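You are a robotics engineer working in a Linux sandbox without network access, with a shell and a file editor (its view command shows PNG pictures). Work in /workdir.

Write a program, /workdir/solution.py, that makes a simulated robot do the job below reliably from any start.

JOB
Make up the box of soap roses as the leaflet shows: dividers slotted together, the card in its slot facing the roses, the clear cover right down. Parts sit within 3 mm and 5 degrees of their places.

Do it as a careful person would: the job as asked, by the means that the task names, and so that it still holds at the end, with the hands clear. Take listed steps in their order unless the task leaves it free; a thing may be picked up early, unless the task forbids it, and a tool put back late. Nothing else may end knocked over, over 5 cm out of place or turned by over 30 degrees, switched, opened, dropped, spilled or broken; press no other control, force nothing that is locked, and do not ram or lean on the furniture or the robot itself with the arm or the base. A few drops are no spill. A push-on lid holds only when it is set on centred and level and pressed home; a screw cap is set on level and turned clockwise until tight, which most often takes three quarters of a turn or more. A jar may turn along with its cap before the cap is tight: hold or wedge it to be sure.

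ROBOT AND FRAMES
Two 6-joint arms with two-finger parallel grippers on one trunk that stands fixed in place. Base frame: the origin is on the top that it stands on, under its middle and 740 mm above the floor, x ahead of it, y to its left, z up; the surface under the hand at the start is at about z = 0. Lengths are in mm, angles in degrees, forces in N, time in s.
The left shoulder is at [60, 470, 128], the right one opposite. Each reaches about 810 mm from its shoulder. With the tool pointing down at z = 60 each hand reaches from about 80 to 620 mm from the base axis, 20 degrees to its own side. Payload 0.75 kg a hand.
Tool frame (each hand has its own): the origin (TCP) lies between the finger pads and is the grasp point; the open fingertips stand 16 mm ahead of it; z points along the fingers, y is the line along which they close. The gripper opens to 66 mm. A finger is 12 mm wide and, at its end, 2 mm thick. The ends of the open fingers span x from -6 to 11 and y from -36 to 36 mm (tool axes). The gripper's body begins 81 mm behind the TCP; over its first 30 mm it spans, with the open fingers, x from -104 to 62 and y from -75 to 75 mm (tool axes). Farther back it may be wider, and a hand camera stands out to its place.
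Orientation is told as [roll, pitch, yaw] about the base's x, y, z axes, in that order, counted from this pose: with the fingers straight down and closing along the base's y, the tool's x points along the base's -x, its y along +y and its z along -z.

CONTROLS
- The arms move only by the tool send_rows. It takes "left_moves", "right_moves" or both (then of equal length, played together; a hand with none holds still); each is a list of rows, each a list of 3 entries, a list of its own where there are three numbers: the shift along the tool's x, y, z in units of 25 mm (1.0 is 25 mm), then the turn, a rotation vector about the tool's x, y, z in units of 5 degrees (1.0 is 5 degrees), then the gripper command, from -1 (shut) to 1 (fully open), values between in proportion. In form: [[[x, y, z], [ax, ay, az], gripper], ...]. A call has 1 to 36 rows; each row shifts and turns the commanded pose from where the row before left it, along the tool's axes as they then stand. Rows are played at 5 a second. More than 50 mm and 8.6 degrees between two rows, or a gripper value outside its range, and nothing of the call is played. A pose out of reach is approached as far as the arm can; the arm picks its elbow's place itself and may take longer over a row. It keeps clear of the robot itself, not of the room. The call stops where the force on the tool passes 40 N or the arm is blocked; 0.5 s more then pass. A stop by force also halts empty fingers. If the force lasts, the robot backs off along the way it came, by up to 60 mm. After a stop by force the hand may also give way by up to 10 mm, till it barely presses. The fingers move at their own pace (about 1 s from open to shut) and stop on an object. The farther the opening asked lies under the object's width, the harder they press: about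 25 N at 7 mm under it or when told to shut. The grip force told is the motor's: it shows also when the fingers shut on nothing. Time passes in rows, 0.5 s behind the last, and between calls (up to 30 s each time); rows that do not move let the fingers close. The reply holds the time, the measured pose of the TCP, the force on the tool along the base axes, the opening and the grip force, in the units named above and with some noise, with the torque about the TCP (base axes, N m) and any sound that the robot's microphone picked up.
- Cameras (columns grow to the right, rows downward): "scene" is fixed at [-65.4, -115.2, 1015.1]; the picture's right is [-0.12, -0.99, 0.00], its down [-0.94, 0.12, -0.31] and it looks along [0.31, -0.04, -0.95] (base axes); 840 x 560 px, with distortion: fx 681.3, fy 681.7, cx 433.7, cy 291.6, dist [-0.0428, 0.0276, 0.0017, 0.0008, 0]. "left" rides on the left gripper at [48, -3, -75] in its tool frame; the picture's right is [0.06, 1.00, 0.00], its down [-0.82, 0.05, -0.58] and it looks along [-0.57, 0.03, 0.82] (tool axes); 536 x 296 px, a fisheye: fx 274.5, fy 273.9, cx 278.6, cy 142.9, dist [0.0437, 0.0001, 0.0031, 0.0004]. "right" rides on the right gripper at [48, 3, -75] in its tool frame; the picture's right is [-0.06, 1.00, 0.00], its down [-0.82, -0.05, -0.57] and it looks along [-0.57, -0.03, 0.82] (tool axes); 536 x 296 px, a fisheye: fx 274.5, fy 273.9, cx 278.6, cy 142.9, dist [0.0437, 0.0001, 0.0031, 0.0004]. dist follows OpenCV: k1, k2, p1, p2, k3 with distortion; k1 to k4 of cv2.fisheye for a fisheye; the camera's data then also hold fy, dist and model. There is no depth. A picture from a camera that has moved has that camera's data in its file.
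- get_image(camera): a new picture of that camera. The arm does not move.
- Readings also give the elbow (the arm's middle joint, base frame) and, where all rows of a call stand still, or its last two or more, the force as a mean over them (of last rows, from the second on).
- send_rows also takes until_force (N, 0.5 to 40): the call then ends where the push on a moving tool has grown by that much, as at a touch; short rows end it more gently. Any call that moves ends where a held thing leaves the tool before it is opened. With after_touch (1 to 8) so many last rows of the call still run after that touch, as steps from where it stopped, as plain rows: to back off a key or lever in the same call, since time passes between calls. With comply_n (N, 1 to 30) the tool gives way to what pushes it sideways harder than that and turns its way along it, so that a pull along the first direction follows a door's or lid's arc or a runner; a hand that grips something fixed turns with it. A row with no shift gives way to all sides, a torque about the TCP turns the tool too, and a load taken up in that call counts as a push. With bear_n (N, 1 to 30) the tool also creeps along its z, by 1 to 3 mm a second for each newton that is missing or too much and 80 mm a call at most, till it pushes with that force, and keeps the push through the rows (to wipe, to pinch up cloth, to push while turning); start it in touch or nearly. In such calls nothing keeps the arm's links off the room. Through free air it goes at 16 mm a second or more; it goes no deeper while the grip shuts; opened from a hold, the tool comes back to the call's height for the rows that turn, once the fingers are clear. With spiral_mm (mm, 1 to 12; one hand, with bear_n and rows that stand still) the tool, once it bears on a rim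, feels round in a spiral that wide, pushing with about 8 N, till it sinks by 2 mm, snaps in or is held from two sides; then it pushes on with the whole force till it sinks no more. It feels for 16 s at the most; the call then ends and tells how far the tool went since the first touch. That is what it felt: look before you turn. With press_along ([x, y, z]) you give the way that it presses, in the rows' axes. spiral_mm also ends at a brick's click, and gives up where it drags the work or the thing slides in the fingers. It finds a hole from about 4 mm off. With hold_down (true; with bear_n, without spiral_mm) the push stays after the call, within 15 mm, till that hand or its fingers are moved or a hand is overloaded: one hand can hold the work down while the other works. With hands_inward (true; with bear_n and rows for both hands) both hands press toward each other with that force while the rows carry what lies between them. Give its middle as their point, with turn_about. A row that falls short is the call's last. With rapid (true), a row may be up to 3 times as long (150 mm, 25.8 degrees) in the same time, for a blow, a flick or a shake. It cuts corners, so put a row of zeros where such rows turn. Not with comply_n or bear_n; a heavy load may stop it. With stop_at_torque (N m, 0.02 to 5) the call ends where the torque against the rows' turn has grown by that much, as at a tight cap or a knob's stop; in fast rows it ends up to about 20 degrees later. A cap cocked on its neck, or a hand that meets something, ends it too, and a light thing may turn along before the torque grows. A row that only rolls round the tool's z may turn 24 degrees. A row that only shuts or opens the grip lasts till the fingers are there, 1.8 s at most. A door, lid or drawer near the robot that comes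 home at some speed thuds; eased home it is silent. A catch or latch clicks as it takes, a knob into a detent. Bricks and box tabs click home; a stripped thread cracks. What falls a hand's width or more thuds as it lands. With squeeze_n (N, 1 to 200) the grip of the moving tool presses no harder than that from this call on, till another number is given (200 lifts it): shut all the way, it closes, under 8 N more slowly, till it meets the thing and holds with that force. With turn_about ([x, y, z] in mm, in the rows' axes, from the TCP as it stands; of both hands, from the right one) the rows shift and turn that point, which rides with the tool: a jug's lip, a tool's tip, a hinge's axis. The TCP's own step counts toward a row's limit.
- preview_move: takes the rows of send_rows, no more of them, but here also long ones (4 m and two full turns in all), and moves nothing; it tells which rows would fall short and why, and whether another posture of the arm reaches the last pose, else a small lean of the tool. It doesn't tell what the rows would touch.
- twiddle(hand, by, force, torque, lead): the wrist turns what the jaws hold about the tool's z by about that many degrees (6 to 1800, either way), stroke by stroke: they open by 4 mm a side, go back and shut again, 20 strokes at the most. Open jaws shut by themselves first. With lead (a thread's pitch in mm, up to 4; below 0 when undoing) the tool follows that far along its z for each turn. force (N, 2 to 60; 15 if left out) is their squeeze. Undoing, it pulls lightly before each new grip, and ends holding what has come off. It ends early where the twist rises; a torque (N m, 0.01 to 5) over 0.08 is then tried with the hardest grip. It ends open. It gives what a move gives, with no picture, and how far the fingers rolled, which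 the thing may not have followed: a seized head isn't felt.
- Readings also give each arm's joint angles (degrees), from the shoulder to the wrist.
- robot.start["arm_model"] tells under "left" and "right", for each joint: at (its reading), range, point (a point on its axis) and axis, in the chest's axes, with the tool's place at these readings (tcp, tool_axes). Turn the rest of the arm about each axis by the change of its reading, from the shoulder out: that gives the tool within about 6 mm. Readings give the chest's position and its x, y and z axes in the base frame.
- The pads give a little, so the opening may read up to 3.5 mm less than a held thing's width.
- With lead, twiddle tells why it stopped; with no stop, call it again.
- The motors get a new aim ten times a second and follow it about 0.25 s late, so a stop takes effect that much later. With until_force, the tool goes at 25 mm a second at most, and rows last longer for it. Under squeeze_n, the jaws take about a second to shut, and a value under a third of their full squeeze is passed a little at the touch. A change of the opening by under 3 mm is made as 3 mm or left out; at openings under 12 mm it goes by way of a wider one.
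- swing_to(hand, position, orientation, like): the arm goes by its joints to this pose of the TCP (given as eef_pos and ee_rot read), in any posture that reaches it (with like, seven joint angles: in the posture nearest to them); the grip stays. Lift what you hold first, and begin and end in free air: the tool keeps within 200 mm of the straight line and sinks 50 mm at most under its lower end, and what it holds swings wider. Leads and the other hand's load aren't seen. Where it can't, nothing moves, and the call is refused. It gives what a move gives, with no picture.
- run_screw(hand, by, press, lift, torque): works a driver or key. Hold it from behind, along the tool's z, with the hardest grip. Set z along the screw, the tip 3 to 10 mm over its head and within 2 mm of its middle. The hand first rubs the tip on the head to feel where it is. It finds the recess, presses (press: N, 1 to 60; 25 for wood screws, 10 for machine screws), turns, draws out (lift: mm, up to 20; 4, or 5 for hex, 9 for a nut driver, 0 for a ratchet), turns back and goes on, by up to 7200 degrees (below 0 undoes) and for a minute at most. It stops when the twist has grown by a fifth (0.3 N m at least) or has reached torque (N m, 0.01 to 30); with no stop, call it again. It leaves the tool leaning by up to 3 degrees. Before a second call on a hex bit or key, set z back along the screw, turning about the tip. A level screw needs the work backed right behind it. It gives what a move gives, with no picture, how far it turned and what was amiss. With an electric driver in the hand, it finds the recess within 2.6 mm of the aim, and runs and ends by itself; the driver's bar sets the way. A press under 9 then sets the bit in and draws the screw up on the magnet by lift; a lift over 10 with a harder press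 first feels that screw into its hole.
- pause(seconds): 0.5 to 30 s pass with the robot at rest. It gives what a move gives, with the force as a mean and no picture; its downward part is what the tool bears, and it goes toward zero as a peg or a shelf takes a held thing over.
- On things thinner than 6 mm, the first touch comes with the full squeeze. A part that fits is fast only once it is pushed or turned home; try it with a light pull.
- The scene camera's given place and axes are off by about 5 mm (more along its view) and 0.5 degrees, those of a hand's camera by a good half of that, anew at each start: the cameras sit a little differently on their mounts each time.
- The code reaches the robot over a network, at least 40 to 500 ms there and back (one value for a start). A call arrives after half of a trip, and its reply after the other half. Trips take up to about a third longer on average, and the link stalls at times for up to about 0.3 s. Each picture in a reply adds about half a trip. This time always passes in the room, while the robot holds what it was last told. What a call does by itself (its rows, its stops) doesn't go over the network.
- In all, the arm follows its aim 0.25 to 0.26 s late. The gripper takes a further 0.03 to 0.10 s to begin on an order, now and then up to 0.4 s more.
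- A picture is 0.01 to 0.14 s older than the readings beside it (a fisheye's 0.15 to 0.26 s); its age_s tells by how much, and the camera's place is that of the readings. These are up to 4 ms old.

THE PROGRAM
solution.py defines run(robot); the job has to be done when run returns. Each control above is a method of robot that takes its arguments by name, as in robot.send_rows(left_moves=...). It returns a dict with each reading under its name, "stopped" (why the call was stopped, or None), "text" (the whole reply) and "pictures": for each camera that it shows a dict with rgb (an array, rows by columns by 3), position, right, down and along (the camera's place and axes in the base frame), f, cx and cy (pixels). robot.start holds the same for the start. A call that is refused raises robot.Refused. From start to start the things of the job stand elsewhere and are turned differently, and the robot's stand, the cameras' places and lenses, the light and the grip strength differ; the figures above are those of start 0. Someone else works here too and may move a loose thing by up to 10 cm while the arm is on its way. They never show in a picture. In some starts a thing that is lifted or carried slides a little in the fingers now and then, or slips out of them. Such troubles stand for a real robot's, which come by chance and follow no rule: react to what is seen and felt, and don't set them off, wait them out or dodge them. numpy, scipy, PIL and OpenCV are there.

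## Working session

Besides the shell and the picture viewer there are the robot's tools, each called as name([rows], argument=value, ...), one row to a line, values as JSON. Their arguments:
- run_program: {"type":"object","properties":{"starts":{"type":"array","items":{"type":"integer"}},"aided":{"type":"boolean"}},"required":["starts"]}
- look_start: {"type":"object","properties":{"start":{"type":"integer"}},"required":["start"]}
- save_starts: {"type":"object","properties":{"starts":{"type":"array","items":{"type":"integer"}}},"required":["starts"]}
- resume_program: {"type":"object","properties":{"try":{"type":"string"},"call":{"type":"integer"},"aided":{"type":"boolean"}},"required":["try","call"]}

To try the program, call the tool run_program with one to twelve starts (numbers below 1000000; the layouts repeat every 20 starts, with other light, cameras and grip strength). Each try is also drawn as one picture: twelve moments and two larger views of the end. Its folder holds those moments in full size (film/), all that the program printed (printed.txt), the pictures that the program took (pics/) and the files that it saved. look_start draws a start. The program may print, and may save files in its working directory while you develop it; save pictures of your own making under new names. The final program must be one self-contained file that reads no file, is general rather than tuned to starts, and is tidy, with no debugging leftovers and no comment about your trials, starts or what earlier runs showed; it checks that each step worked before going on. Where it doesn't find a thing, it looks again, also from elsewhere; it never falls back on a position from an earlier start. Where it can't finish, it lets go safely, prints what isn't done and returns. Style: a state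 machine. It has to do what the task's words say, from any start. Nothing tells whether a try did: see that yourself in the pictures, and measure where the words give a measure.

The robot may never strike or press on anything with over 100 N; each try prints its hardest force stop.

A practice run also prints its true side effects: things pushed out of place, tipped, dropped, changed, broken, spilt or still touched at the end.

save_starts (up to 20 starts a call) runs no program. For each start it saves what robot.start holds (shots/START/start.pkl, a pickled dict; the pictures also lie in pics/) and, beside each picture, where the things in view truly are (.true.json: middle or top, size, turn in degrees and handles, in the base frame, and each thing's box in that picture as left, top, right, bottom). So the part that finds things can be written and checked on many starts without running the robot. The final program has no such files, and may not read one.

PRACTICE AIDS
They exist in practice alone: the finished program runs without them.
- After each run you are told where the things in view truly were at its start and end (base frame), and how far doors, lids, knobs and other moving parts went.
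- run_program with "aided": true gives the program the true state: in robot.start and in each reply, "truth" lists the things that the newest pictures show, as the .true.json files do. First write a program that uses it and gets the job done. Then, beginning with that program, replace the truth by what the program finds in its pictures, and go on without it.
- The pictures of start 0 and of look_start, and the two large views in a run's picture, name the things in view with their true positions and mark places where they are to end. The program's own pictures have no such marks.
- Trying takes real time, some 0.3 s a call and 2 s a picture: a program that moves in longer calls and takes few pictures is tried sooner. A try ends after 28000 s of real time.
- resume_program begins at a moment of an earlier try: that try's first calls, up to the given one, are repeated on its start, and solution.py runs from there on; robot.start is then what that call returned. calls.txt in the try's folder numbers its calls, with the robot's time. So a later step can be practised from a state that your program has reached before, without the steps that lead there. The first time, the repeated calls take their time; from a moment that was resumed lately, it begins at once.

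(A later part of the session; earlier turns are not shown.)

```bash
cd /workdir && cat src/f_arm.py src/g_bench.py; cat dev/rec.py dev/build.py dev/log.sh dev/replay.py dev/ed.py
```

```text
# ---------------------------------------------------------------- moving an arm

DEAD_BAND = np.array([0.2, 0.6, 0.35, 0.15, 0.15, 0.25])
FAST, GENTLE, SLOW = 36.0, 12.0, 3.0     # mm a row at the most


class Arm:
    """Takes the true tool along given poses, making up for the joints' offsets and friction."""

    def __init__(self, robot, world, hand):
        self.robot, self.world, self.hand = robot, world, hand
        self.chain = world.chains[hand]
        self.aim = read_pose(robot.start, hand)
        self.way, self.lag, self.band = np.zeros(6), np.zeros(6), DEAD_BAND
        self.jaws = FULL_OPENING
        self.note(robot.start)

    def note(self, reply):
        """Takes in a reply's readings; an arm at rest creeps, so those of the other one too."""
        for hand in HANDS:
            self.world.read(hand, read_pose(reply, hand), np.array(reply[hand + "_joint angles"])[Chain.JOINTS])
        self.opening = reply[self.hand + "_gripper_width"]
        self.force = np.array(reply[self.hand + "_force"])

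    @property
    def joints(self):
        return self.world.joints[self.hand]

    @property
    def tool(self):
        return self.world.tool(self.hand)

    def posture(self, T):
        """The readings for the true pose T, if the arm holds it with room to spare; else None."""
        q = self.world.readings_for(self.hand, T)
        if q is None or (q < self.chain.limits[:, 0] + 7).any() or (q > self.chain.limits[:, 1] - 7).any():
            return None
        return q if q[2] > 24 and q[4] > 12 and abs(q[3]) < 80 else None

    def path(self, q, T, speed):
        """Readings along the way from q to the true pose T: straight, and turning as the joints do."""
        end = self.posture(T)
        if end is None:
            raise OutOfReach(f"the {self.hand} hand cannot reach {np.rint(T[:3, 3])}")
        a, b = (self.chain.forward(k)[:3, 3] for k in (q, end))
        turning = np.abs(end - q)[3:].sum() + abs(end[0] - q[0])
        count = int(np.ceil(1.3 * max(norm(b - a) / speed, turning / min(7.0, speed / 2.5)) + 0.01))
        way = []
        for step in np.arange(1, count + 1) / count:
            share = step - 0.3 * np.sin(2 * np.pi * step) / (2 * np.pi)
            mixed = q + share * (end - q)
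            U = self.chain.forward(mixed)
            U[:3, 3] = a + share * (b - a)
            straight = self.chain.solve(U, mixed)
            way.append(mixed if straight is None else straight)
        return way

    def move(self, *poses, speed=FAST, rest=1, free=True, **options):
        """Moves through the poses; returns why the robot stopped on the way, or None."""
        way = [self.joints]
        for T in poses:
            way += self.path(way[-1], T, speed)
        aims = []
        for before, q in zip(way, way[1:]):
            self.way = np.clip(self.way + (q - before) / 0.12, -1, 1)
            aims.append(self.chain.forward(q + self.way * self.band + self.lag))
        stopped = self.play(aims + aims[-1:] * rest, **options)
        if free and not stopped:
            short = np.clip(way[-1] - self.joints, -2, 2)
            self.lag += 0.5 * np.abs(self.way) * short
            self.band = np.clip(self.band + 0.2 * self.way * short, 0.5 * DEAD_BAND, 2 * DEAD_BAND)
        return stopped

    def miss(self, T, point=FINGER_TIP):
        """How far a point of the tool is from where the pose T would have it, and the turn."""
        return np.r_[apply(self.tool, point) - apply(T, point), difference(self.tool, T)[3:]]

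    def settle(self, T, point=FINGER_TIP, within=0.7, tries=6):
        """Nudges the arm against its friction till a point of the tool stands where T would have it."""
        for _ in range(tries):
            miss = self.miss(T, point)
            if norm(miss[:2]) < within and abs(miss[2]) < 2.5 and norm(miss[3:]) < 0.7:
                break
            self.move(T, speed=SLOW)

    def play(self, aims, **options):
        rows = []
        for aim in aims:
            gap = difference(aim, self.aim)
            count = int(max(norm(gap[:3]) / 48, norm(gap[3:]) / 8.3)) + 1
            for left in range(count, 0, -1):
                step = between(self.aim, aim, 1 / left)
                shift, spin = np.split(twist(inverse(self.aim) @ step), 2)
                rows.append([(shift / 25).tolist(), (spin / 5).tolist(), 2 * self.jaws / FULL_OPENING - 1])
                self.aim = step
        for first in range(0, len(rows), 36):
            reply = self.robot.send_rows(**{self.hand + "_moves": rows[first:first + 36]}, **options)
            self.note(reply)
            if reply["stopped"]:
                self.aim = self.chain.forward(self.joints + self.lag)
                self.way = np.zeros(6)
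                return reply["stopped"]
        return None

    def set_jaws(self, opening, rows=2, **options):
        self.jaws = float(np.clip(opening, 0, FULL_OPENING))
        return self.play([self.aim] * rows, **options)

    def picture(self):
        data = self.robot.get_image(camera=self.hand)["pictures"][self.hand]
        self.world.read(self.hand, camera_pose(data) @ inverse(self.chain.mount), self.joints)
        picture = Picture(data, self.hand, self.joints, self.opening)
        self.world.register(picture)
        return picture


# ---------------------------------------------------------------- moving about the bench

PARKED = {"left": tool_pose((210, 340, 250), -20), "right": tool_pose((240, -430, 260), 20)}
SIGHT = 28.0        # the angle from the tool's axis at which the camera sees most between the fingers
ALL_ROUND = np.arange(0, 360, 30)


class Bench:
    """Moves one arm at a time, clear of all that is known to stand on the bench."""

    def __init__(self, robot):
        self.world = World({hand: Chain(robot.start, hand) for hand in HANDS})
        self.arms = {hand: Arm(robot, self.world, hand) for hand in HANDS}
        self.parked = set()
        self.unknown = TALLEST      # below this height there may be things that the filter does not hold
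        self.board = pose((425, 0, BOARD_TOP), (0, 0, -90))     # a safe guess till it has been seen
        self.clips = []             # the poses and shapes of the plates that stood in the board's clips

    def before_leaflet(self, points):
        """How far the points are from where the leaflet may lean back behind the board."""
        return LEAFLET_FOOT + LEAFLET_SLOPE * points[:, 2] - apply(inverse(self.board), points)[:, 1]

    def on_board(self, points):
        """How far the points are inside the board's edge."""
        local = apply(inverse(self.board), points)[..., :2]
        return np.minimum(local - BOARD_LOW, BOARD_HIGH - local).min(-1)

    def held(self, hand):
        return next((name for name, holder in self.world.holders.items() if holder == hand), None)

    def gauge(self, arm, skip=(), load=True):
        """A function that gives the least gap round the hand for a pose of the tool and an opening."""
        world, held = self.world, self.held(arm.hand)
        solids = [(inverse(world.pose(name)), SHAPES[name]) for name in world.anchors
                  if name not in skip and name != held]
        solids += [(inverse(world.tool(hand)), HAND_SHAPE) for hand in HANDS if hand not in (arm.hand, *skip)]
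        carried = apply(world.grip(held), SHAPES[held].underside()) if held and load else np.empty((0, 3))

        def gap(T, opening):
            points = apply(T, np.r_[hand_points(opening), carried])
            x, y, z = points.T
            gaps = [z - self.unknown, self.before_leaflet(points), np.hypot(x, y) - np.where(z < 90, 55, 32)]
            gaps += [shape.distance(apply(U, points)) for U, shape in solids if norm(apply(U, T[:3, 3])) < 380]
            return min(g.min() for g in gaps)
        return gap

    @staticmethod
    def strain(arm, T):
        """How awkward a pose is for the arm; infinite if it cannot hold it."""
        q = arm.posture(T)
        if q is None:
            return np.inf
        return (np.maximum(0, [(55 - q[2]) / 14, (35 - q[4]) / 12, (abs(q[5]) - 145) / 12]) ** 2).sum()

    def take_turn(self, hand):
        """Parks the other arm, and gives the arm that is to move."""
        self.park(OTHER[hand])
        return self.arms[hand]

    def park(self, hand):
        if hand not in self.parked:
            self.travel(self.arms[hand], PARKED[hand])
            self.parked.add(hand)

    @staticmethod
    def above(arm, T, height, limit):
        """T brought up to the height and back to the limit in x, and in towards the shoulder if need be."""
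        U = pose((min(0, limit - T[0, 3]), 0, max(0, height - T[2, 3]))) @ T
        inward = unit(arm.chain.shoulder[:2] - U[:2, 3])
        poses = (pose((*inward * back, 0)) @ U for back in range(0, 81, 10))
        return next((V for V in poses if arm.posture(V) is not None), None)

    def route(self, arm, T, margin):
        """The lowest way up, across and down that leaves the margin all round."""
        here, gap, opening = arm.tool, self.gauge(arm), max(arm.opening, arm.jaws)
        if norm(T[:2, 3] - here[:2, 3]) < 12 and norm(difference(T, here)[3:]) < 6:
            return [T]
        routes = []
        for height, limit in itertools.product(range(90, 271, 30), (500, 370)):
            way = [self.above(arm, U, height, x) for U, x in ((here, 500), (here, limit), (T, limit), (T, 500))]
            if any(U is None for U in way):
                continue
            steps = [arm.posture(way[0])]
            for U in way[1:]:
                steps += arm.path(steps[-1], U, FAST)
            least = min(gap(self.world.tool(arm.hand, q=q), opening) for q in steps)
            if least > margin:
                return way + [T]
            routes.append((least, way + [T]))
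        least, way = max(routes, key=lambda route: route[0], default=(0, None))
        if least < 5:
            raise OutOfReach(f"the {arm.hand} hand has no free way to {np.rint(T[:3, 3])}")
        return way

    def travel(self, arm, T, margin=22, speed=FAST):
        self.parked.discard(arm.hand)
        way = self.route(arm, T, margin)
        way = [U for U, V in zip(way, way[1:]) if norm(difference(U, V)) > 1] + [T]
        stopped = arm.move(*way, speed=speed)
        if stopped:
            raise Trouble(f"the {arm.hand} arm stopped on its way: {stopped}")

    def view_pose(self, arm, point, distance, slant, yaws=ALL_ROUND, margin=24):
        """The handiest pose from which the camera sees the point at about that slant from the vertical."""
        gap, options = self.gauge(arm), []
        for farther in (0, 50, 110):
            sight = arm.chain.mount[:3, 3] + (distance + farther) * apply(turn(y=-SIGHT), (0, 0, 1))
            for yaw, extra in itertools.product(yaws, range(-12 * (slant > 30), max(25, 60 - slant), 12)):
                T = tool_pose(point, yaw, slant + extra - SIGHT) @ pose(-sight)
                swing = abs(wrap(heading(T) - heading(arm.tool)))
                options.append((self.strain(arm, T) + abs(extra) / 8 + farther / 25 + swing / 120, T))
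            options.sort(key=lambda option: option[0])
            while options and options[0][0] < (np.inf if farther > 100 else 2 + farther / 25):
                _, T = options.pop(0)
                if gap(T, FULL_OPENING) > margin:
                    return T
        raise OutOfReach(f"the {arm.hand} camera cannot get a view of {np.rint(point)}")
import pickle,traceback,os,time
T0=time.time()
np.set_printoptions(precision=2,suppress=True,linewidth=200)
REC=None
def say(*a,show=None):
    if REC is None:return
    if show and REC.replay:REC.robot.show(len(REC.log),*show)
    if a!=('',):print(f'[{len(REC.log)}]',*[round(float(v),2) if isinstance(v,(float,np.floating)) else v for v in a],file=REC.out,flush=True)
def truth(*names):
    T=REC.last.get('truth') or []
    return [(t['name'][:9],t['centre'],t['yaw'],t['tilt']) for t in T if any(n in t['name'] for n in names)]
def in_tray(*names):
    T=REC.last.get('truth') or [];tr=[t for t in T if t['name']=='gift tray']
    if not tr:return None
    U=inverse(pose((*tr[0]['centre'][:2],9),(0,0,tr[0]['yaw'])))
    return [(t['name'][:9],apply(U,t['centre']).round(1).tolist(),float(wrap(t['yaw']-tr[0]['yaw'])),t['tilt']) for t in T if any(n in t['name'] for n in names) and norm(apply(U,t['centre'])[:2])<130]
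def off_truth(name,T):
    key=KIND[name].split()[0];C=[t for t in REC.start.get('truth') or [] if key in t['name']]
    return np.round(min((T[:2,3]-t['centre'][:2] for t in C),key=norm)) if C else ''
def report(label,w,name):
    if REC is None:return
    U=inverse(w.pose('tray'))@w.pose(name);c=apply(U,(0,0,{'cover':43.5,'card':29}.get(name,14 if 'div' in name else 20.5)));key=KIND[name].split()[0]
    T=REC.last.get('truth') or [];tr=[t for t in T if t['name']=='gift tray']
    if tr:REC.tray=tr[0]
    out=''
    if getattr(REC,'tray',None):
        V=inverse(pose((*REC.tray['centre'][:2],9),(0,0,REC.tray['yaw'])));C=[t for t in T if key in t['name']]
        if C:t=min(C,key=lambda t:norm(apply(V,t['centre'])-c));out=f"true {apply(V,t['centre']).round(1)} {wrap(t['yaw']-REC.tray['yaw'],180):.0f} t{t['tilt']}"
    say(label,name,c.round(1),f'{wrap(heading(U),180):.1f} r{np.degrees(U[2,1]):.1f} p{-np.degrees(U[2,0]):.1f}',out,'tray',twist(w.pose('tray'))[[0,1,5]].round(1))
class Recorder:
    def __init__(s,robot):
        global REC
        REC=s;s.robot=robot;s.start=robot.start;s.Refused=robot.Refused;s.log=[];s.last=robot.start
        s.replay=type(robot).__name__=='Replay';s.out=None if s.replay else open('debug.txt','w')
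    def __getattr__(s,name):
        def call(**kw):
            t=time.time();r=getattr(s.robot,name)(**kw);r['real']=time.time()-t;s.log.append((name,kw,r));s.last=r
            if r.get('stopped'):say('   STOP',r['stopped'])
            for line in r.get('text','').split('\n'):
                if 'sound' in line or 'hear' in line:say('   ',line[:200])
            return r
        return call
    def save(s):
        def slim(r):
            r=dict(r);r['pictures']={c:{k:v for k,v in p.items() if k!='rgb'} for c,p in (r.get('pictures') or {}).items()};return r
        if not s.replay:pickle.dump((slim(s.start),[(n,k,slim(r)) for n,k,r in s.log]),open('log.pkl','wb'))
real_run=run
def run(robot):
    robot=Recorder(robot)
    try: real_run(robot)
    except Exception:
        if robot.replay:raise
        say(traceback.format_exc());print(traceback.format_exc()[-300:])
    finally: say('real',time.time()-T0,'cpu',time.process_time());robot.save()
import glob,sys
src=''.join(open(f).read() for f in sorted(glob.glob('/workdir/src/*.py')))
open('/workdir/dev/core.py','w').write(src)
if len(sys.argv)>1:
    extra=''.join('\n\n'+open('/workdir/dev/'+f).read() for f in sys.argv[1:] if f!='final')
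    open('/workdir/solution.py','w').write(src+extra)
#!/bin/bash
# dev/log.sh RUN [from [to]] [grep -v pattern]
awk -v a=${2:-0} -v b=${3:-99999} '{if(match($0,/^\[[0-9]+\]/)){n=substr($0,2,RLENGTH-2)+0}; if(n>=a&&n<=b)print}' /workdir/runs/$1/debug.txt | grep -v '^ ' | grep -Ev "${4:-^$}" | sed 's/confirm //; s/long divider/L/g; s/short divider /S/g; s/pink rose /P/g; s/purple rose /V/g; s/ tray \[.*\]$//; s/  */ /g; s/\[ /[/g' | cut -c1-170
"""python dev/replay.py RUNDIR [new] [sSCALE] [cCOLS] calls...: replays a run offline; draws the overlays of the listed calls.
A call may be N (all its overlays, merged per picture) or N:x:y:w:h (cropped)."""
import sys,pickle,glob,importlib.util,cv2,numpy as np
sys.path.insert(0,'/workdir/dev')
from viz import *
class End(BaseException):pass
def load(d):
    st,L=pickle.load(open(d+'/log.pkl','rb'));files=[f for f in sorted(glob.glob(d+'/pics/*.png'),key=lambda f:int(f.split('/')[-1].split('_')[0])) if '/000_' not in f];i=0
    for c,p in st['pictures'].items():p['rgb']=cv2.imread(f'{d}/pics/000_{c}.png')[...,::-1]
    for n,k,r in L:
        for c,p in r['pictures'].items():p['file']=files[i];i+=1
    return st,L
def module(path):
    sp=importlib.util.spec_from_file_location('sol',path);C=importlib.util.module_from_spec(sp);sp.loader.exec_module(C);return C
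class Replay:
    Refused=ValueError
    def __init__(s,d,C,want=(),scale=1.5):s.start,s.L=load(d);s.i=0;s.C=C;s.want=want;s.ims={};s.scale=scale
    def __getattr__(s,name):
        def call(**kw):
            if s.i>=len(s.L) or (s.want and s.i>=max(s.want)):raise End
            n,k,r=s.L[s.i];s.i+=1
            if n!=name:print('diverged at',s.i);raise End
            for p in r['pictures'].values():p['rgb']=cv2.imread(p['file'])[...,::-1]
            return r
        return call
    def show(s,i,w,pic,names):
        if i in s.want:
            key=(i,pic.hand,id(pic));s.ims[key]=overlay(s.C,w,pic,names,s.scale,base=s.ims.get(key))
    def sheet(s,cols):
        ims=[]
        for (i,h,_),im in s.ims.items():
            if s.want[i]:x,y,w,hh=[int(v*s.scale) for v in s.want[i]];im=cv2.getRectSubPix(im,(w,hh),(x,y))
            cv2.putText(im,f'{i}{h[0]}',(5,20),0,.7,(0,255,255),2);ims.append(im)
        if ims:sheet(ims,cols)
if __name__=='__main__':
    d='/workdir/runs/'+sys.argv[1];a=sys.argv[2:];C=module('/workdir/solution.py' if 'new' in a else d+'/solution.py')
    opt={v[0]:float(v[1:]) for v in a if v[0] in 'sc'}
    want={int(v.split(':')[0]):[int(u) for u in v.split(':')[1:]] for v in a if v[0].isdigit()}
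    R=Replay(d,C,want,opt.get('s',1.4))
    try:C.run(R)
    except (End,C.Trouble):pass
    R.sheet(int(opt.get('c',2)))
def sub(p,*pairs):
    p='/workdir/'+p;s=open(p).read()
    for a,b in zip(pairs[::2],pairs[1::2]):
        assert s.count(a)==1,(p,s.count(a),a);s=s.replace(a,b)
    open(p,'w').write(s)
```

```bash
cd /workdir && for s in 3 5 8 10; do echo "=== $s"; grep -nE "misfit|plan|!!|review" runs/017_start$s/debug.txt | sed 's/long divider/L/g; s/short divider /S/g; s/pink rose /P/g; s/purple rose /V/g; s/ tray \[.*\]$//; s/  */ /g; s/\[ /[/g' | cut -d: -f2- | cut -c1-140 | awk '!/plan inf/ || !seen++' | grep -v "!! no hand" | head -60; done
```

```text
=== 3
[27] plan 0.16 L [0. -3.] right [0. 0. 15.5 0. 0. 0. ] True
[68] misfit L 1.3
[68] plan 0.51 S2 [-31.5 -3. ] left [-17. 0. 15.5 0. 0. 0. ] True
[111] misfit S2 1.1
[111] plan 0.94 S1 [31.5 -3. ] left [-17. 0. 15.5 0. -10. 0. ] True
[148] misfit S1 1.85
[148] plan 0.0 card [0. 64.] right [0. 0. 43. 0. -0. 180.] True
[191] misfit card 0.66
[191] plan 0.56 P2 [-63. 29.] left [0. 0. 22. 0. 0. 0.] True
[223] misfit P2 3.16
[223] plan 2.74 P2 [-63. 29.] left [0. 0. 22. 0. -12. 0.] True
[258] misfit P2 1.31
[258] plan 0.71 P3 [0. -35.] left [0. 0. 22. 0. 0. 0.] True
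[292] misfit P3 4.12
[292] plan inf P3 [0. -35.] left [0. 0. 22. 0. 0. 0.] True
=== 5
[27] plan 0.03 L [0. -3.] right [0. 0. 15.5 0. 0. 0. ] True
[63] misfit L 0.72
[63] plan 0.85 S1 [-31.5 -3. ] right [-17. 0. 15.5 0. 0. 0. ] True
[107] misfit S1 1.99
[107] plan 2.2 S2 [31.5 -3. ] right [-17. 0. 15.5 0. -20. 0. ] True
[143] misfit S2 1.03
[143] plan 0.0 card [0. 64.] right [0. 0. 43. 0. 0. 0.] True
[185] misfit card 1.39
[185] plan 0.52 P3 [0. -35.] right [0. 0. 22. 0. 0. 0.] True
[213] misfit P3 1.27
[213] plan 3.57 P1 [63. 29.] right [0. 0. 22. 0. -24. 0.] True
[241] misfit P1 1.56
[241] plan 4.52 P2 [-63. 29.] left [0. 0. 22. 0. 0. 0.] False
[261] plan 1.03 P2 [-63. 29.] right [0. 0. 22. 0. 0. 0.] True
[295] misfit P2 1.72
[295] plan 0.57 V3 [63. -35.] right [0. 0. 22. 0. 0. 0.] True
[325] misfit V3 2.04
[325] plan 2.74 V3 [63. -35.] right [0. 0. 22. 0. -12. 0.] True
[351] misfit V3 1.83
[351] plan 3.57 V2 [-63. -35.] left [0. 0. 22. 0. -24. 0.] True
[383] misfit V2 0.3
[383] plan 5.03 V1 [0. 29.] right [0. 0. 22. 0. -24. 0.] True
[415] misfit V1 2.09
[415] plan inf V1 [0. 29.] left [0. 0. 22. 0. 0. 0.] True
=== 8
[37] plan 0.03 L [0. -3.] right [0. 0. 15.5 0. 0. 0. ] True
[72] misfit L 0.81
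[72] plan 0.52 S1 [-31.5 -3. ] left [-17. 0. 15.5 0. 0. 0. ] True
[109] misfit S1 1.08
[109] plan 0.51 S2 [31.5 -3. ] left [-17. 0. 15.5 0. 0. 0. ] True
[151] misfit S2 1.19
[151] plan 0.0 card [0. 64.] right [0. 0. 43. 0. 0. 0.] True
[191] misfit card 2.37
[191] plan 0.6 P1 [0. -35.] left [0. 0. 22. 0. 0. 0.] True
[219] misfit P1 0.81
[219] plan 1.13 P2 [-63. 29.] right [0. 0. 22. 0. -12. 0.] True
[254] misfit P2 1.5
[254] plan 1.33 P3 [63. 29.] left [0. 0. 22. 0. 0. 0.] True
[288] misfit P3 1.79
[288] plan 0.22 V2 [-63. -35.] left [0. 0. 22. 0. 0. 0.] True
[306] !! the tray is not where it should be
[316] !! the tray is not where it should be
[346] misfit V2 1.08
[346] plan 0.67 V3 [63. -35.] left [0. 0. 22. 0. 0. 0.] True
[375] misfit V3 2.12
[375] plan 2.92 V3 [63. -35.] left [0. 0. 22. 0. -12. 0.] True
[377] !! the left hand has no free way to [159. -16. 99.]
[378] plan 2.7 V3 [63. -35.] left [0. 0. 22. 0. -12. 0.] True
[413] misfit V3 3.01
[413] plan 3.91 V3 [63. -35.] left [0. 0. 22. 0. -12. 0.] True
[442] misfit V3 3.12
[442] plan 3.4 V3 [63. -35.] left [0. 0. 22. 0. -12. 0.] True
[474] misfit V3 4.92
[474] !! the V3 does not sit in its place
[475] plan inf V3 [63. -35.] left [0. 0. 22. 0. 0. 0.] True
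=== 10
[29] plan 0.23 L [0. -3.] right [0. 0. 15.5 0. 0. 0. ] True
[67] misfit L 0.99
[67] plan 1.71 S1 [-31.5 -3. ] left [-17. 0. 15.5 0. -20. 0. ] True
[109] misfit S1 1.35
[109] plan 3.52 S2 [31.5 -3. ] left [-28. 0. 15.5 0. -30. 0. ] True
[153] misfit S2 0.91
[153] plan 0.0 card [0. 64.] right [0. 0. 43. 0. 0. 0.] True
[194] misfit card 1.02
[194] plan 0.85 P2 [-63. 29.] left [0. 0. 22. 0. -12. 0.] True
[229] misfit P2 1.47
[229] plan 1.61 P1 [0. -35.] right [0. 0. 22. 0. -12. 0.] True
[262] misfit P1 2.07
[262] plan 3.54 P1 [0. -35.] right [0. 0. 22. 0. -12. 0.] True
[291] misfit P1 1.22
[291] plan 3.79 P3 [63. 29.] left [0. 0. 22. 0. 0. 0.] False
[311] plan 0.23 P3 [63. 29.] right [0. 0. 22. 0. 0. 0.] True
[348] misfit P3 2.57
[348] plan 2.09 P3 [63. 29.] right [0. 0. 22. 0. 0. 0.] True
[376] misfit P3 3.08
[376] plan 1.78 P3 [63. 29.] right [0. 0. 22. 0. 0. 0.] True
[407] misfit P3 2.94
[407] plan 2.23 P3 [63. 29.] right [0. 0. 22. 0. 0. 0.] True
[440] misfit P3 3.65
[440] !! the P3 does not sit in its place
[441] plan 2.32 P3 [63. 29.] right [0. 0. 22. 0. 0. 0.] True
[468] misfit P3 4.49
[468] !! the P3 does not sit in its place
[469] plan 2.66 P3 [63. 29.] right [0. 0. 22. 0. 0. 0.] True
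[496] misfit P3 1.96
[496] plan 3.7 V3 [63. -35.] left [0. 0. 22. 0. 0. 0.] False
[515] plan 0.2 V3 [63. -35.] right [0. 0. 22. 0. 0. 0.] True
[542] misfit V3 1.34
[542] plan 3.86 V2 [-63. -35.] left [0. 0. 22. 0. 0. 0.] False
[565] plan 0.36 V2 [-63. -35.] right [0. 0. 22. 0. 0. 0.] True
[599] misfit V2 1.09
[599] plan 5.11 V1 [0. 29.] right [0. 0. 22. 0. -24. 0.] True
[601] !! the V1 is not where it should be
[607] plan 6.65 V1 [0. 29.] left [0. 0. 22. 0. 0. 0.] False
[626] plan 3.15 V1 [0. 29.] right [0. 0. 22. 0. 0. 0.] True
[665] misfit V1 0.94
[665] == review
[669] review P1 [0.5 -35.3 32.2] -44.8 r0.1 p-0.1 true [-0.3 -34.8 31. ] 0 t0
[669] misfit P1 0.88
[669] review P2 [-62.4 29.6 32.9] -45.0 r-0.0 p0.0 true [-61.7 31.5 31. ] -36 t0
[669] misfit P2 1.26
[669] review P3 [63.4 29.4 31.9] 44.9 r0.3 p-0.4 true [63.2 28.9 31. ] 59 t0
[669] misfit P3 0.87
[669] review V1 [-0.2 30.4 31.9] -60.1 r0.3 p0.4 true [-0.4 30.4 30. ] 76 t0
[669] misfit V1 1.64
[669] review V2 [-63.2 -34.5 31.7] 44.7 r-0.2 p0.2 true [-62.9 -33. 30. ] -74 t0
[669] misfit V2 0.73
[669] review V3 [62.2 -36.1 32.3] -45.3 r-0.1 p-0.1 true [61.1 -35.9 30. ] -64 t0
[669] misfit V3 1.54
[669] plan 0.0 cover [0. 0.] right [0. 0. 71.8 0. 0. 0. ] True
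[709] misfit cover 3.91
[709] plan 0.0 cover [0. 0.] right [0. 0. 71.8 0. 0. 0. ] True
[712] !! the cover is not where it should be
[716] plan 0.0 cover [0. 0.] right [0. 0. 71.8 0. 0. 0. ] True
[718] !! the cover is not where it should be
[722] plan 0.0 cover [0. 0.] right [0. 0. 71.8 0. 0. 0. ] True
```

```bash
cd /workdir && dev/log.sh 017_start10 311 500 "down|==|tray True|^\[[0-9]+\] confirm" | cut -c1-130; echo; dev/log.sh 017_start8 346 476 "==|down|^\[[0-9]+\] confirm" | cut -c1-130
```

```text
[311] plan 0.23 P3 [63. 29.] right [0. 0. 22. 0. 0. 0.] True
[316] before grip P3 [-54.8 122.3 20.6] 18.4 r-0.0 p0.0 true [-55.9 122.5 21. ] -52 t0
[324] at grip [0.65 0.67 0.05 0.4 -0.13 -0.26]
[325] shut 44.0 [0.55 0.56 -0.35 0.4 -0.13 -0.26]
[327] lifted P3 [-55.4 122.1 43.5] 18.1 r0.1 p0.2 true [-56.9 122.1 42. ] -53 t0
[329] sight P3 [61.5 28.7 84. ] 45.2 r0.4 p-0.2 true [62. 28.8 80. ] -28 t0
[331] sight P3 [63.1 29.3 69.3] 45.1 r0.1 p0.4 true [63.6 30.4 65. ] -29 t0
[348] sight P3 [64. 31.3 30.7] 45.2 r0.3 p-0.1 true [63.2 28.9 31. ] -30 t0
[348] misfit P3 2.57
[348] plan 2.09 P3 [63. 29.] right [0. 0. 22. 0. 0. 0.] True
[352] before grip P3 [63.3 30.2 32.1] 45.2 r0.3 p-0.1 true [63.2 28.9 31. ] -30 t0
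[355] at grip [-0.93 -0.65 0.77 -0.1 -0.03 0.15]
[356] shut 44.0 [-0.76 -0.96 -0.13 -0.05 0.1 0.15]
[358] lifted P3 [63.2 28.8 58.8] -44.6 r-0.3 p0.0 true [63.5 28. 57. ] -30 t0
[360] sight P3 [64.2 28.8 81.4] 44.9 r-0.1 p-0.2 true [63.8 27. 79. ] 59 t0
[363] sight P3 [62.7 28.3 67.8] 45.3 r0.1 p0.3 true [61.6 27.4 65. ] 60 t0
[376] sight P3 [64.7 31.1 32.4] 44.9 r0.3 p-0.8 true [63.2 28.9 31. ] 59 t0
[376] misfit P3 3.08
[376] plan 1.78 P3 [63. 29.] right [0. 0. 22. 0. 0. 0.] True
[380] before grip P3 [63.6 30.7 33.4] 44.9 r0.3 p-0.8 true [63.2 28.9 31. ] 59 t0
[385] at grip [1.08 0.05 1.2 0.03 0.16 -0.1 ]
[386] shut 43.7 [0.56 0.67 0.1 0.12 0.21 -0.19]
[388] lifted P3 [63.4 30.7 57.5] -45.3 r-0.3 p0.0 true [64.1 29.2 54. ] 59 t0
[390] sight P3 [63.5 27.1 81.4] 45.1 r-0.0 p-0.2 true [63.1 25.8 78. ] -30 t0
[393] sight P3 [62.9 28.6 66.2] 44.8 r-0.1 p0.3 true [62.8 26.7 63. ] -31 t0
[407] sight P3 [64. 31.5 31.4] 45.1 r0.1 p-0.7 true [63.2 28.9 31. ] -30 t0
[407] misfit P3 2.94
[407] plan 2.23 P3 [63. 29.] right [0. 0. 22. 0. 0. 0.] True
[411] before grip P3 [63.3 30.3 32.5] 45.1 r0.1 p-0.7 true [63.2 28.9 31. ] -30 t0
[417] at grip [-0.75 -0.37 0.51 0.11 -0.07 0.07]
[418] shut 43.7 [-2.29 0.45 -0.8 0.16 0.07 -0.03]
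[420] lifted P3 [60.1 29.2 57.1] -44.9 r-0.2 p0.0 true [61.6 27.4 49. ] -30 t1
[422] sight P3 [62.6 27.5 80.8] 44.9 r-0.1 p0.3 true [63.8 27. 73. ] 59 t1
[424] sight P3 [63.4 29.5 66.3] 45.1 r0.0 p0.2 true [64.1 29.2 58. ] 60 t1
[440] sight P3 [65.5 31.4 31.8] 44.9 r0.3 p-0.6 true [64.7 30.5 31. ] 59 t0
[440] misfit P3 3.65
[440] !! the P3 does not sit in its place
[441] plan 2.32 P3 [63. 29.] right [0. 0. 22. 0. 0. 0.] True
[445] before grip P3 [64.6 31.2 33. ] 44.9 r0.3 p-0.6 true [64.7 30.5 31. ] 59 t0
[448] at grip [-0.24 -0.31 1.45 0.05 0. 0.11]
[449] shut 44.0 [-1.24 -0.87 -0.56 -0.17 0.01 -0.09]
[451] lifted P3 [64.5 31.3 57.5] -45.2 r0.2 p0.1 true [66. 29.9 55. ] 59 t0
[453] sight P3 [62.9 28.5 79.9] 44.9 r0.1 p-0.2 true [64.1 29.2 71. ] -31 t0
[455] sight P3 [63.4 28.9 66.5] 45.2 r-0.0 p-0.1 true [65.1 29.5 58. ] -30 t0
[468] sight P3 [65.7 32.2 32.6] 45.0 r0.4 p-0.6 true [65.7 30.8 31. ] -30 t0
[468] misfit P3 4.49
[468] !! the P3 does not sit in its place
[469] plan 2.66 P3 [63. 29.] right [0. 0. 22. 0. 0. 0.] True
[473] before grip P3 [65.2 31.6 33.7] 45.0 r0.4 p-0.6 true [65.7 30.8 31. ] -30 t0
[476] at grip [-0.38 0.13 1.08 0.07 -0.04 0.19]
[477] shut 44.0 [0.49 -0.46 -0.22 0.21 0.13 -0.11]
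[479] lifted P3 [64.9 31.1 58.5] -45.0 r-0.2 p0.0 true [66. 29.9 55. ] -31 t0
[481] sight P3 [64.6 26.6 80.5] 45.1 r-0.3 p0.1 true [64.1 26.1 76. ] 60 t1
[483] sight P3 [64.2 29. 67.4] 44.6 r0.0 p0.2 true [63.5 28. 64. ] 59 t0
[496] sight P3 [64.3 30.3 31.4] 44.9 r0.3 p-0.4 true [63.2 28.9 31. ] 59 t0
[496] misfit P3 1.96
[496] plan 3.7 V3 [63. -35.] left [0. 0. 22. 0. 0. 0.] False

[346] sight V2 [-63. -36.1 31.1] 45.1 r0.0 p-0.1 true [-63. -33.6 30. ] 30 t0
[346] misfit V2 1.08
[346] plan 0.67 V3 [63. -35.] left [0. 0. 22. 0. 0. 0.] True
[350] before grip V3 [-89.1 -277.7 20.6] -8.4 r0.0 p-0.0 true [-89.2 -275.4 20. ] 50 t0
[353] at grip [0.16 -0.02 0.34 -0.17 -0.16 0.05]
[354] shut 44.9 [-1.09 0.8 -1.06 0.14 0.23 0.15]
[356] lifted V3 [-89.1 -277.9 45.6] -8.3 r0.1 p-0.0 true [-89.3 -276.4 45. ] 50 t0
[358] sight V3 [62.4 -35.8 78.5] 45.2 r-0.3 p0.3 true [61. -37. 77.] -77 t0
[362] sight V3 [61.9 -34.1 68.9] 45.0 r-0.2 p-0.2 true [61.3 -35. 67. ] -77 t0
[375] sight V3 [63.5 -33.1 31.7] 45.1 r0.4 p-0.2 true [60.4 -33.9 30. ] -77 t0
[375] misfit V3 2.12
[375] plan 2.92 V3 [63. -35.] left [0. 0. 22. 0. -12. 0.] True
[377] !! the left hand has no free way to [159. -16. 99.]
[378] plan 2.7 V3 [63. -35.] left [0. 0. 22. 0. -12. 0.] True
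[382] before grip V3 [64.5 -33.7 32.1] 45.1 r0.4 p-0.2 true [60.4 -33.9 30. ] -77 t0
[386] at grip [-0.62 0.04 -0.09 0.07 0.1 0.02]
[387] shut 44.9 [-0.03 -0.14 -0.65 0.03 -0.12 0.06]
[389] lifted V3 [64.1 -33.8 57.5] 45.4 r-0.0 p0.1 true [60.4 -33.9 56. ] -77 t0
[392] sight V3 [61.2 -36. 80.6] -44.9 r0.0 p-0.3 true [60. -36.8 78. ] 13 t0
[394] sight V3 [62.1 -35.7 67.7] -44.8 r-0.1 p0.1 true [61. -37. 65.] 13 t0
[413] sight V3 [60.9 -33.1 31. ] -45.0 r-0.6 p-0.6 true [61.9 -33.9 30. ] 14 t0
[413] misfit V3 3.01
[413] plan 3.91 V3 [63. -35.] left [0. 0. 22. 0. -12. 0.] True
[417] before grip V3 [61.2 -33.5 31.6] -45.0 r-0.6 p-0.6 true [61.9 -33.9 30. ] 14 t0
[420] at grip [1.07 -0.07 0.52 -0.21 -0.02 0.32]
[421] shut 44.9 [0.07 0.46 -0.65 -0.07 -0. 0.14]
[423] lifted V3 [61.1 -33.5 56.4] -45.5 r-0.1 p0.0 true [61.7 -34.9 55. ] 14 t0
[425] sight V3 [63.8 -35.5 82.8] -45.5 r-0.2 p0.0 true [64.6 -36.3 81. ] 13 t0
[428] sight V3 [62.8 -35.6 66.7] -45.1 r0.0 p0.0 true [62.6 -36.1 64. ] 14 t1
[442] sight V3 [61.6 -32.6 31.7] -45.1 r-0.5 p-0.6 true [63. -33.1 30. ] 14 t0
[442] misfit V3 3.12
[442] plan 3.4 V3 [63. -35.] left [0. 0. 22. 0. -12. 0.] True
[446] before grip V3 [62.2 -33.1 32.2] -45.1 r-0.5 p-0.6 true [63. -33.1 30. ] 14 t0
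[449] at grip [0.9 -0.2 1.42 0.2 0.05 0.27]
[450] shut 44.9 [1.03 0.2 -0.51 0.08 -0.13 0.2 ]
[452] lifted V3 [60.7 -33.9 56. ] -44.9 r0.3 p-0.2 true [60.7 -34.8 54. ] 13 t0
[454] sight V3 [64.5 -36.1 81. ] -45.3 r-0.1 p0.1 true [64.6 -36.3 78. ] 13 t0
[457] sight V3 [63.3 -34.8 68. ] -45.0 r-0.2 p-0.1 true [63.7 -35.2 65. ] 13 t0
[474] sight V3 [59.6 -31.9 30.6] -44.9 r-0.6 p-0.9 true [62. -33. 30.] 13 t0
[474] misfit V3 4.92
[474] !! the V3 does not sit in its place
[475] plan inf V3 [63. -35.] left [0. 0. 22. 0. 0. 0.] True
[475] !! no hand can bring the V3 to its seat
[476] plan inf V3 [63. -35.] left [0. 0. 22. 0. 0. 0.] True
[476] !! no hand can bring the V3 to its seat
[476] plan inf V3 [63. -35.] left [0. 0. 22. 0. 0. 0.] True
[476] !! no hand can bring the V3 to its seat
[476] plan inf V3 [63. -35.] left [0. 0. 22. 0. 0. 0.] True
[476] !! no hand can bring the V3 to its seat
[476] plan inf V3 [63. -35.] left [0. 0. 22. 0. 0. 0.] True
[476] !! no hand can bring the V3 to its seat
```

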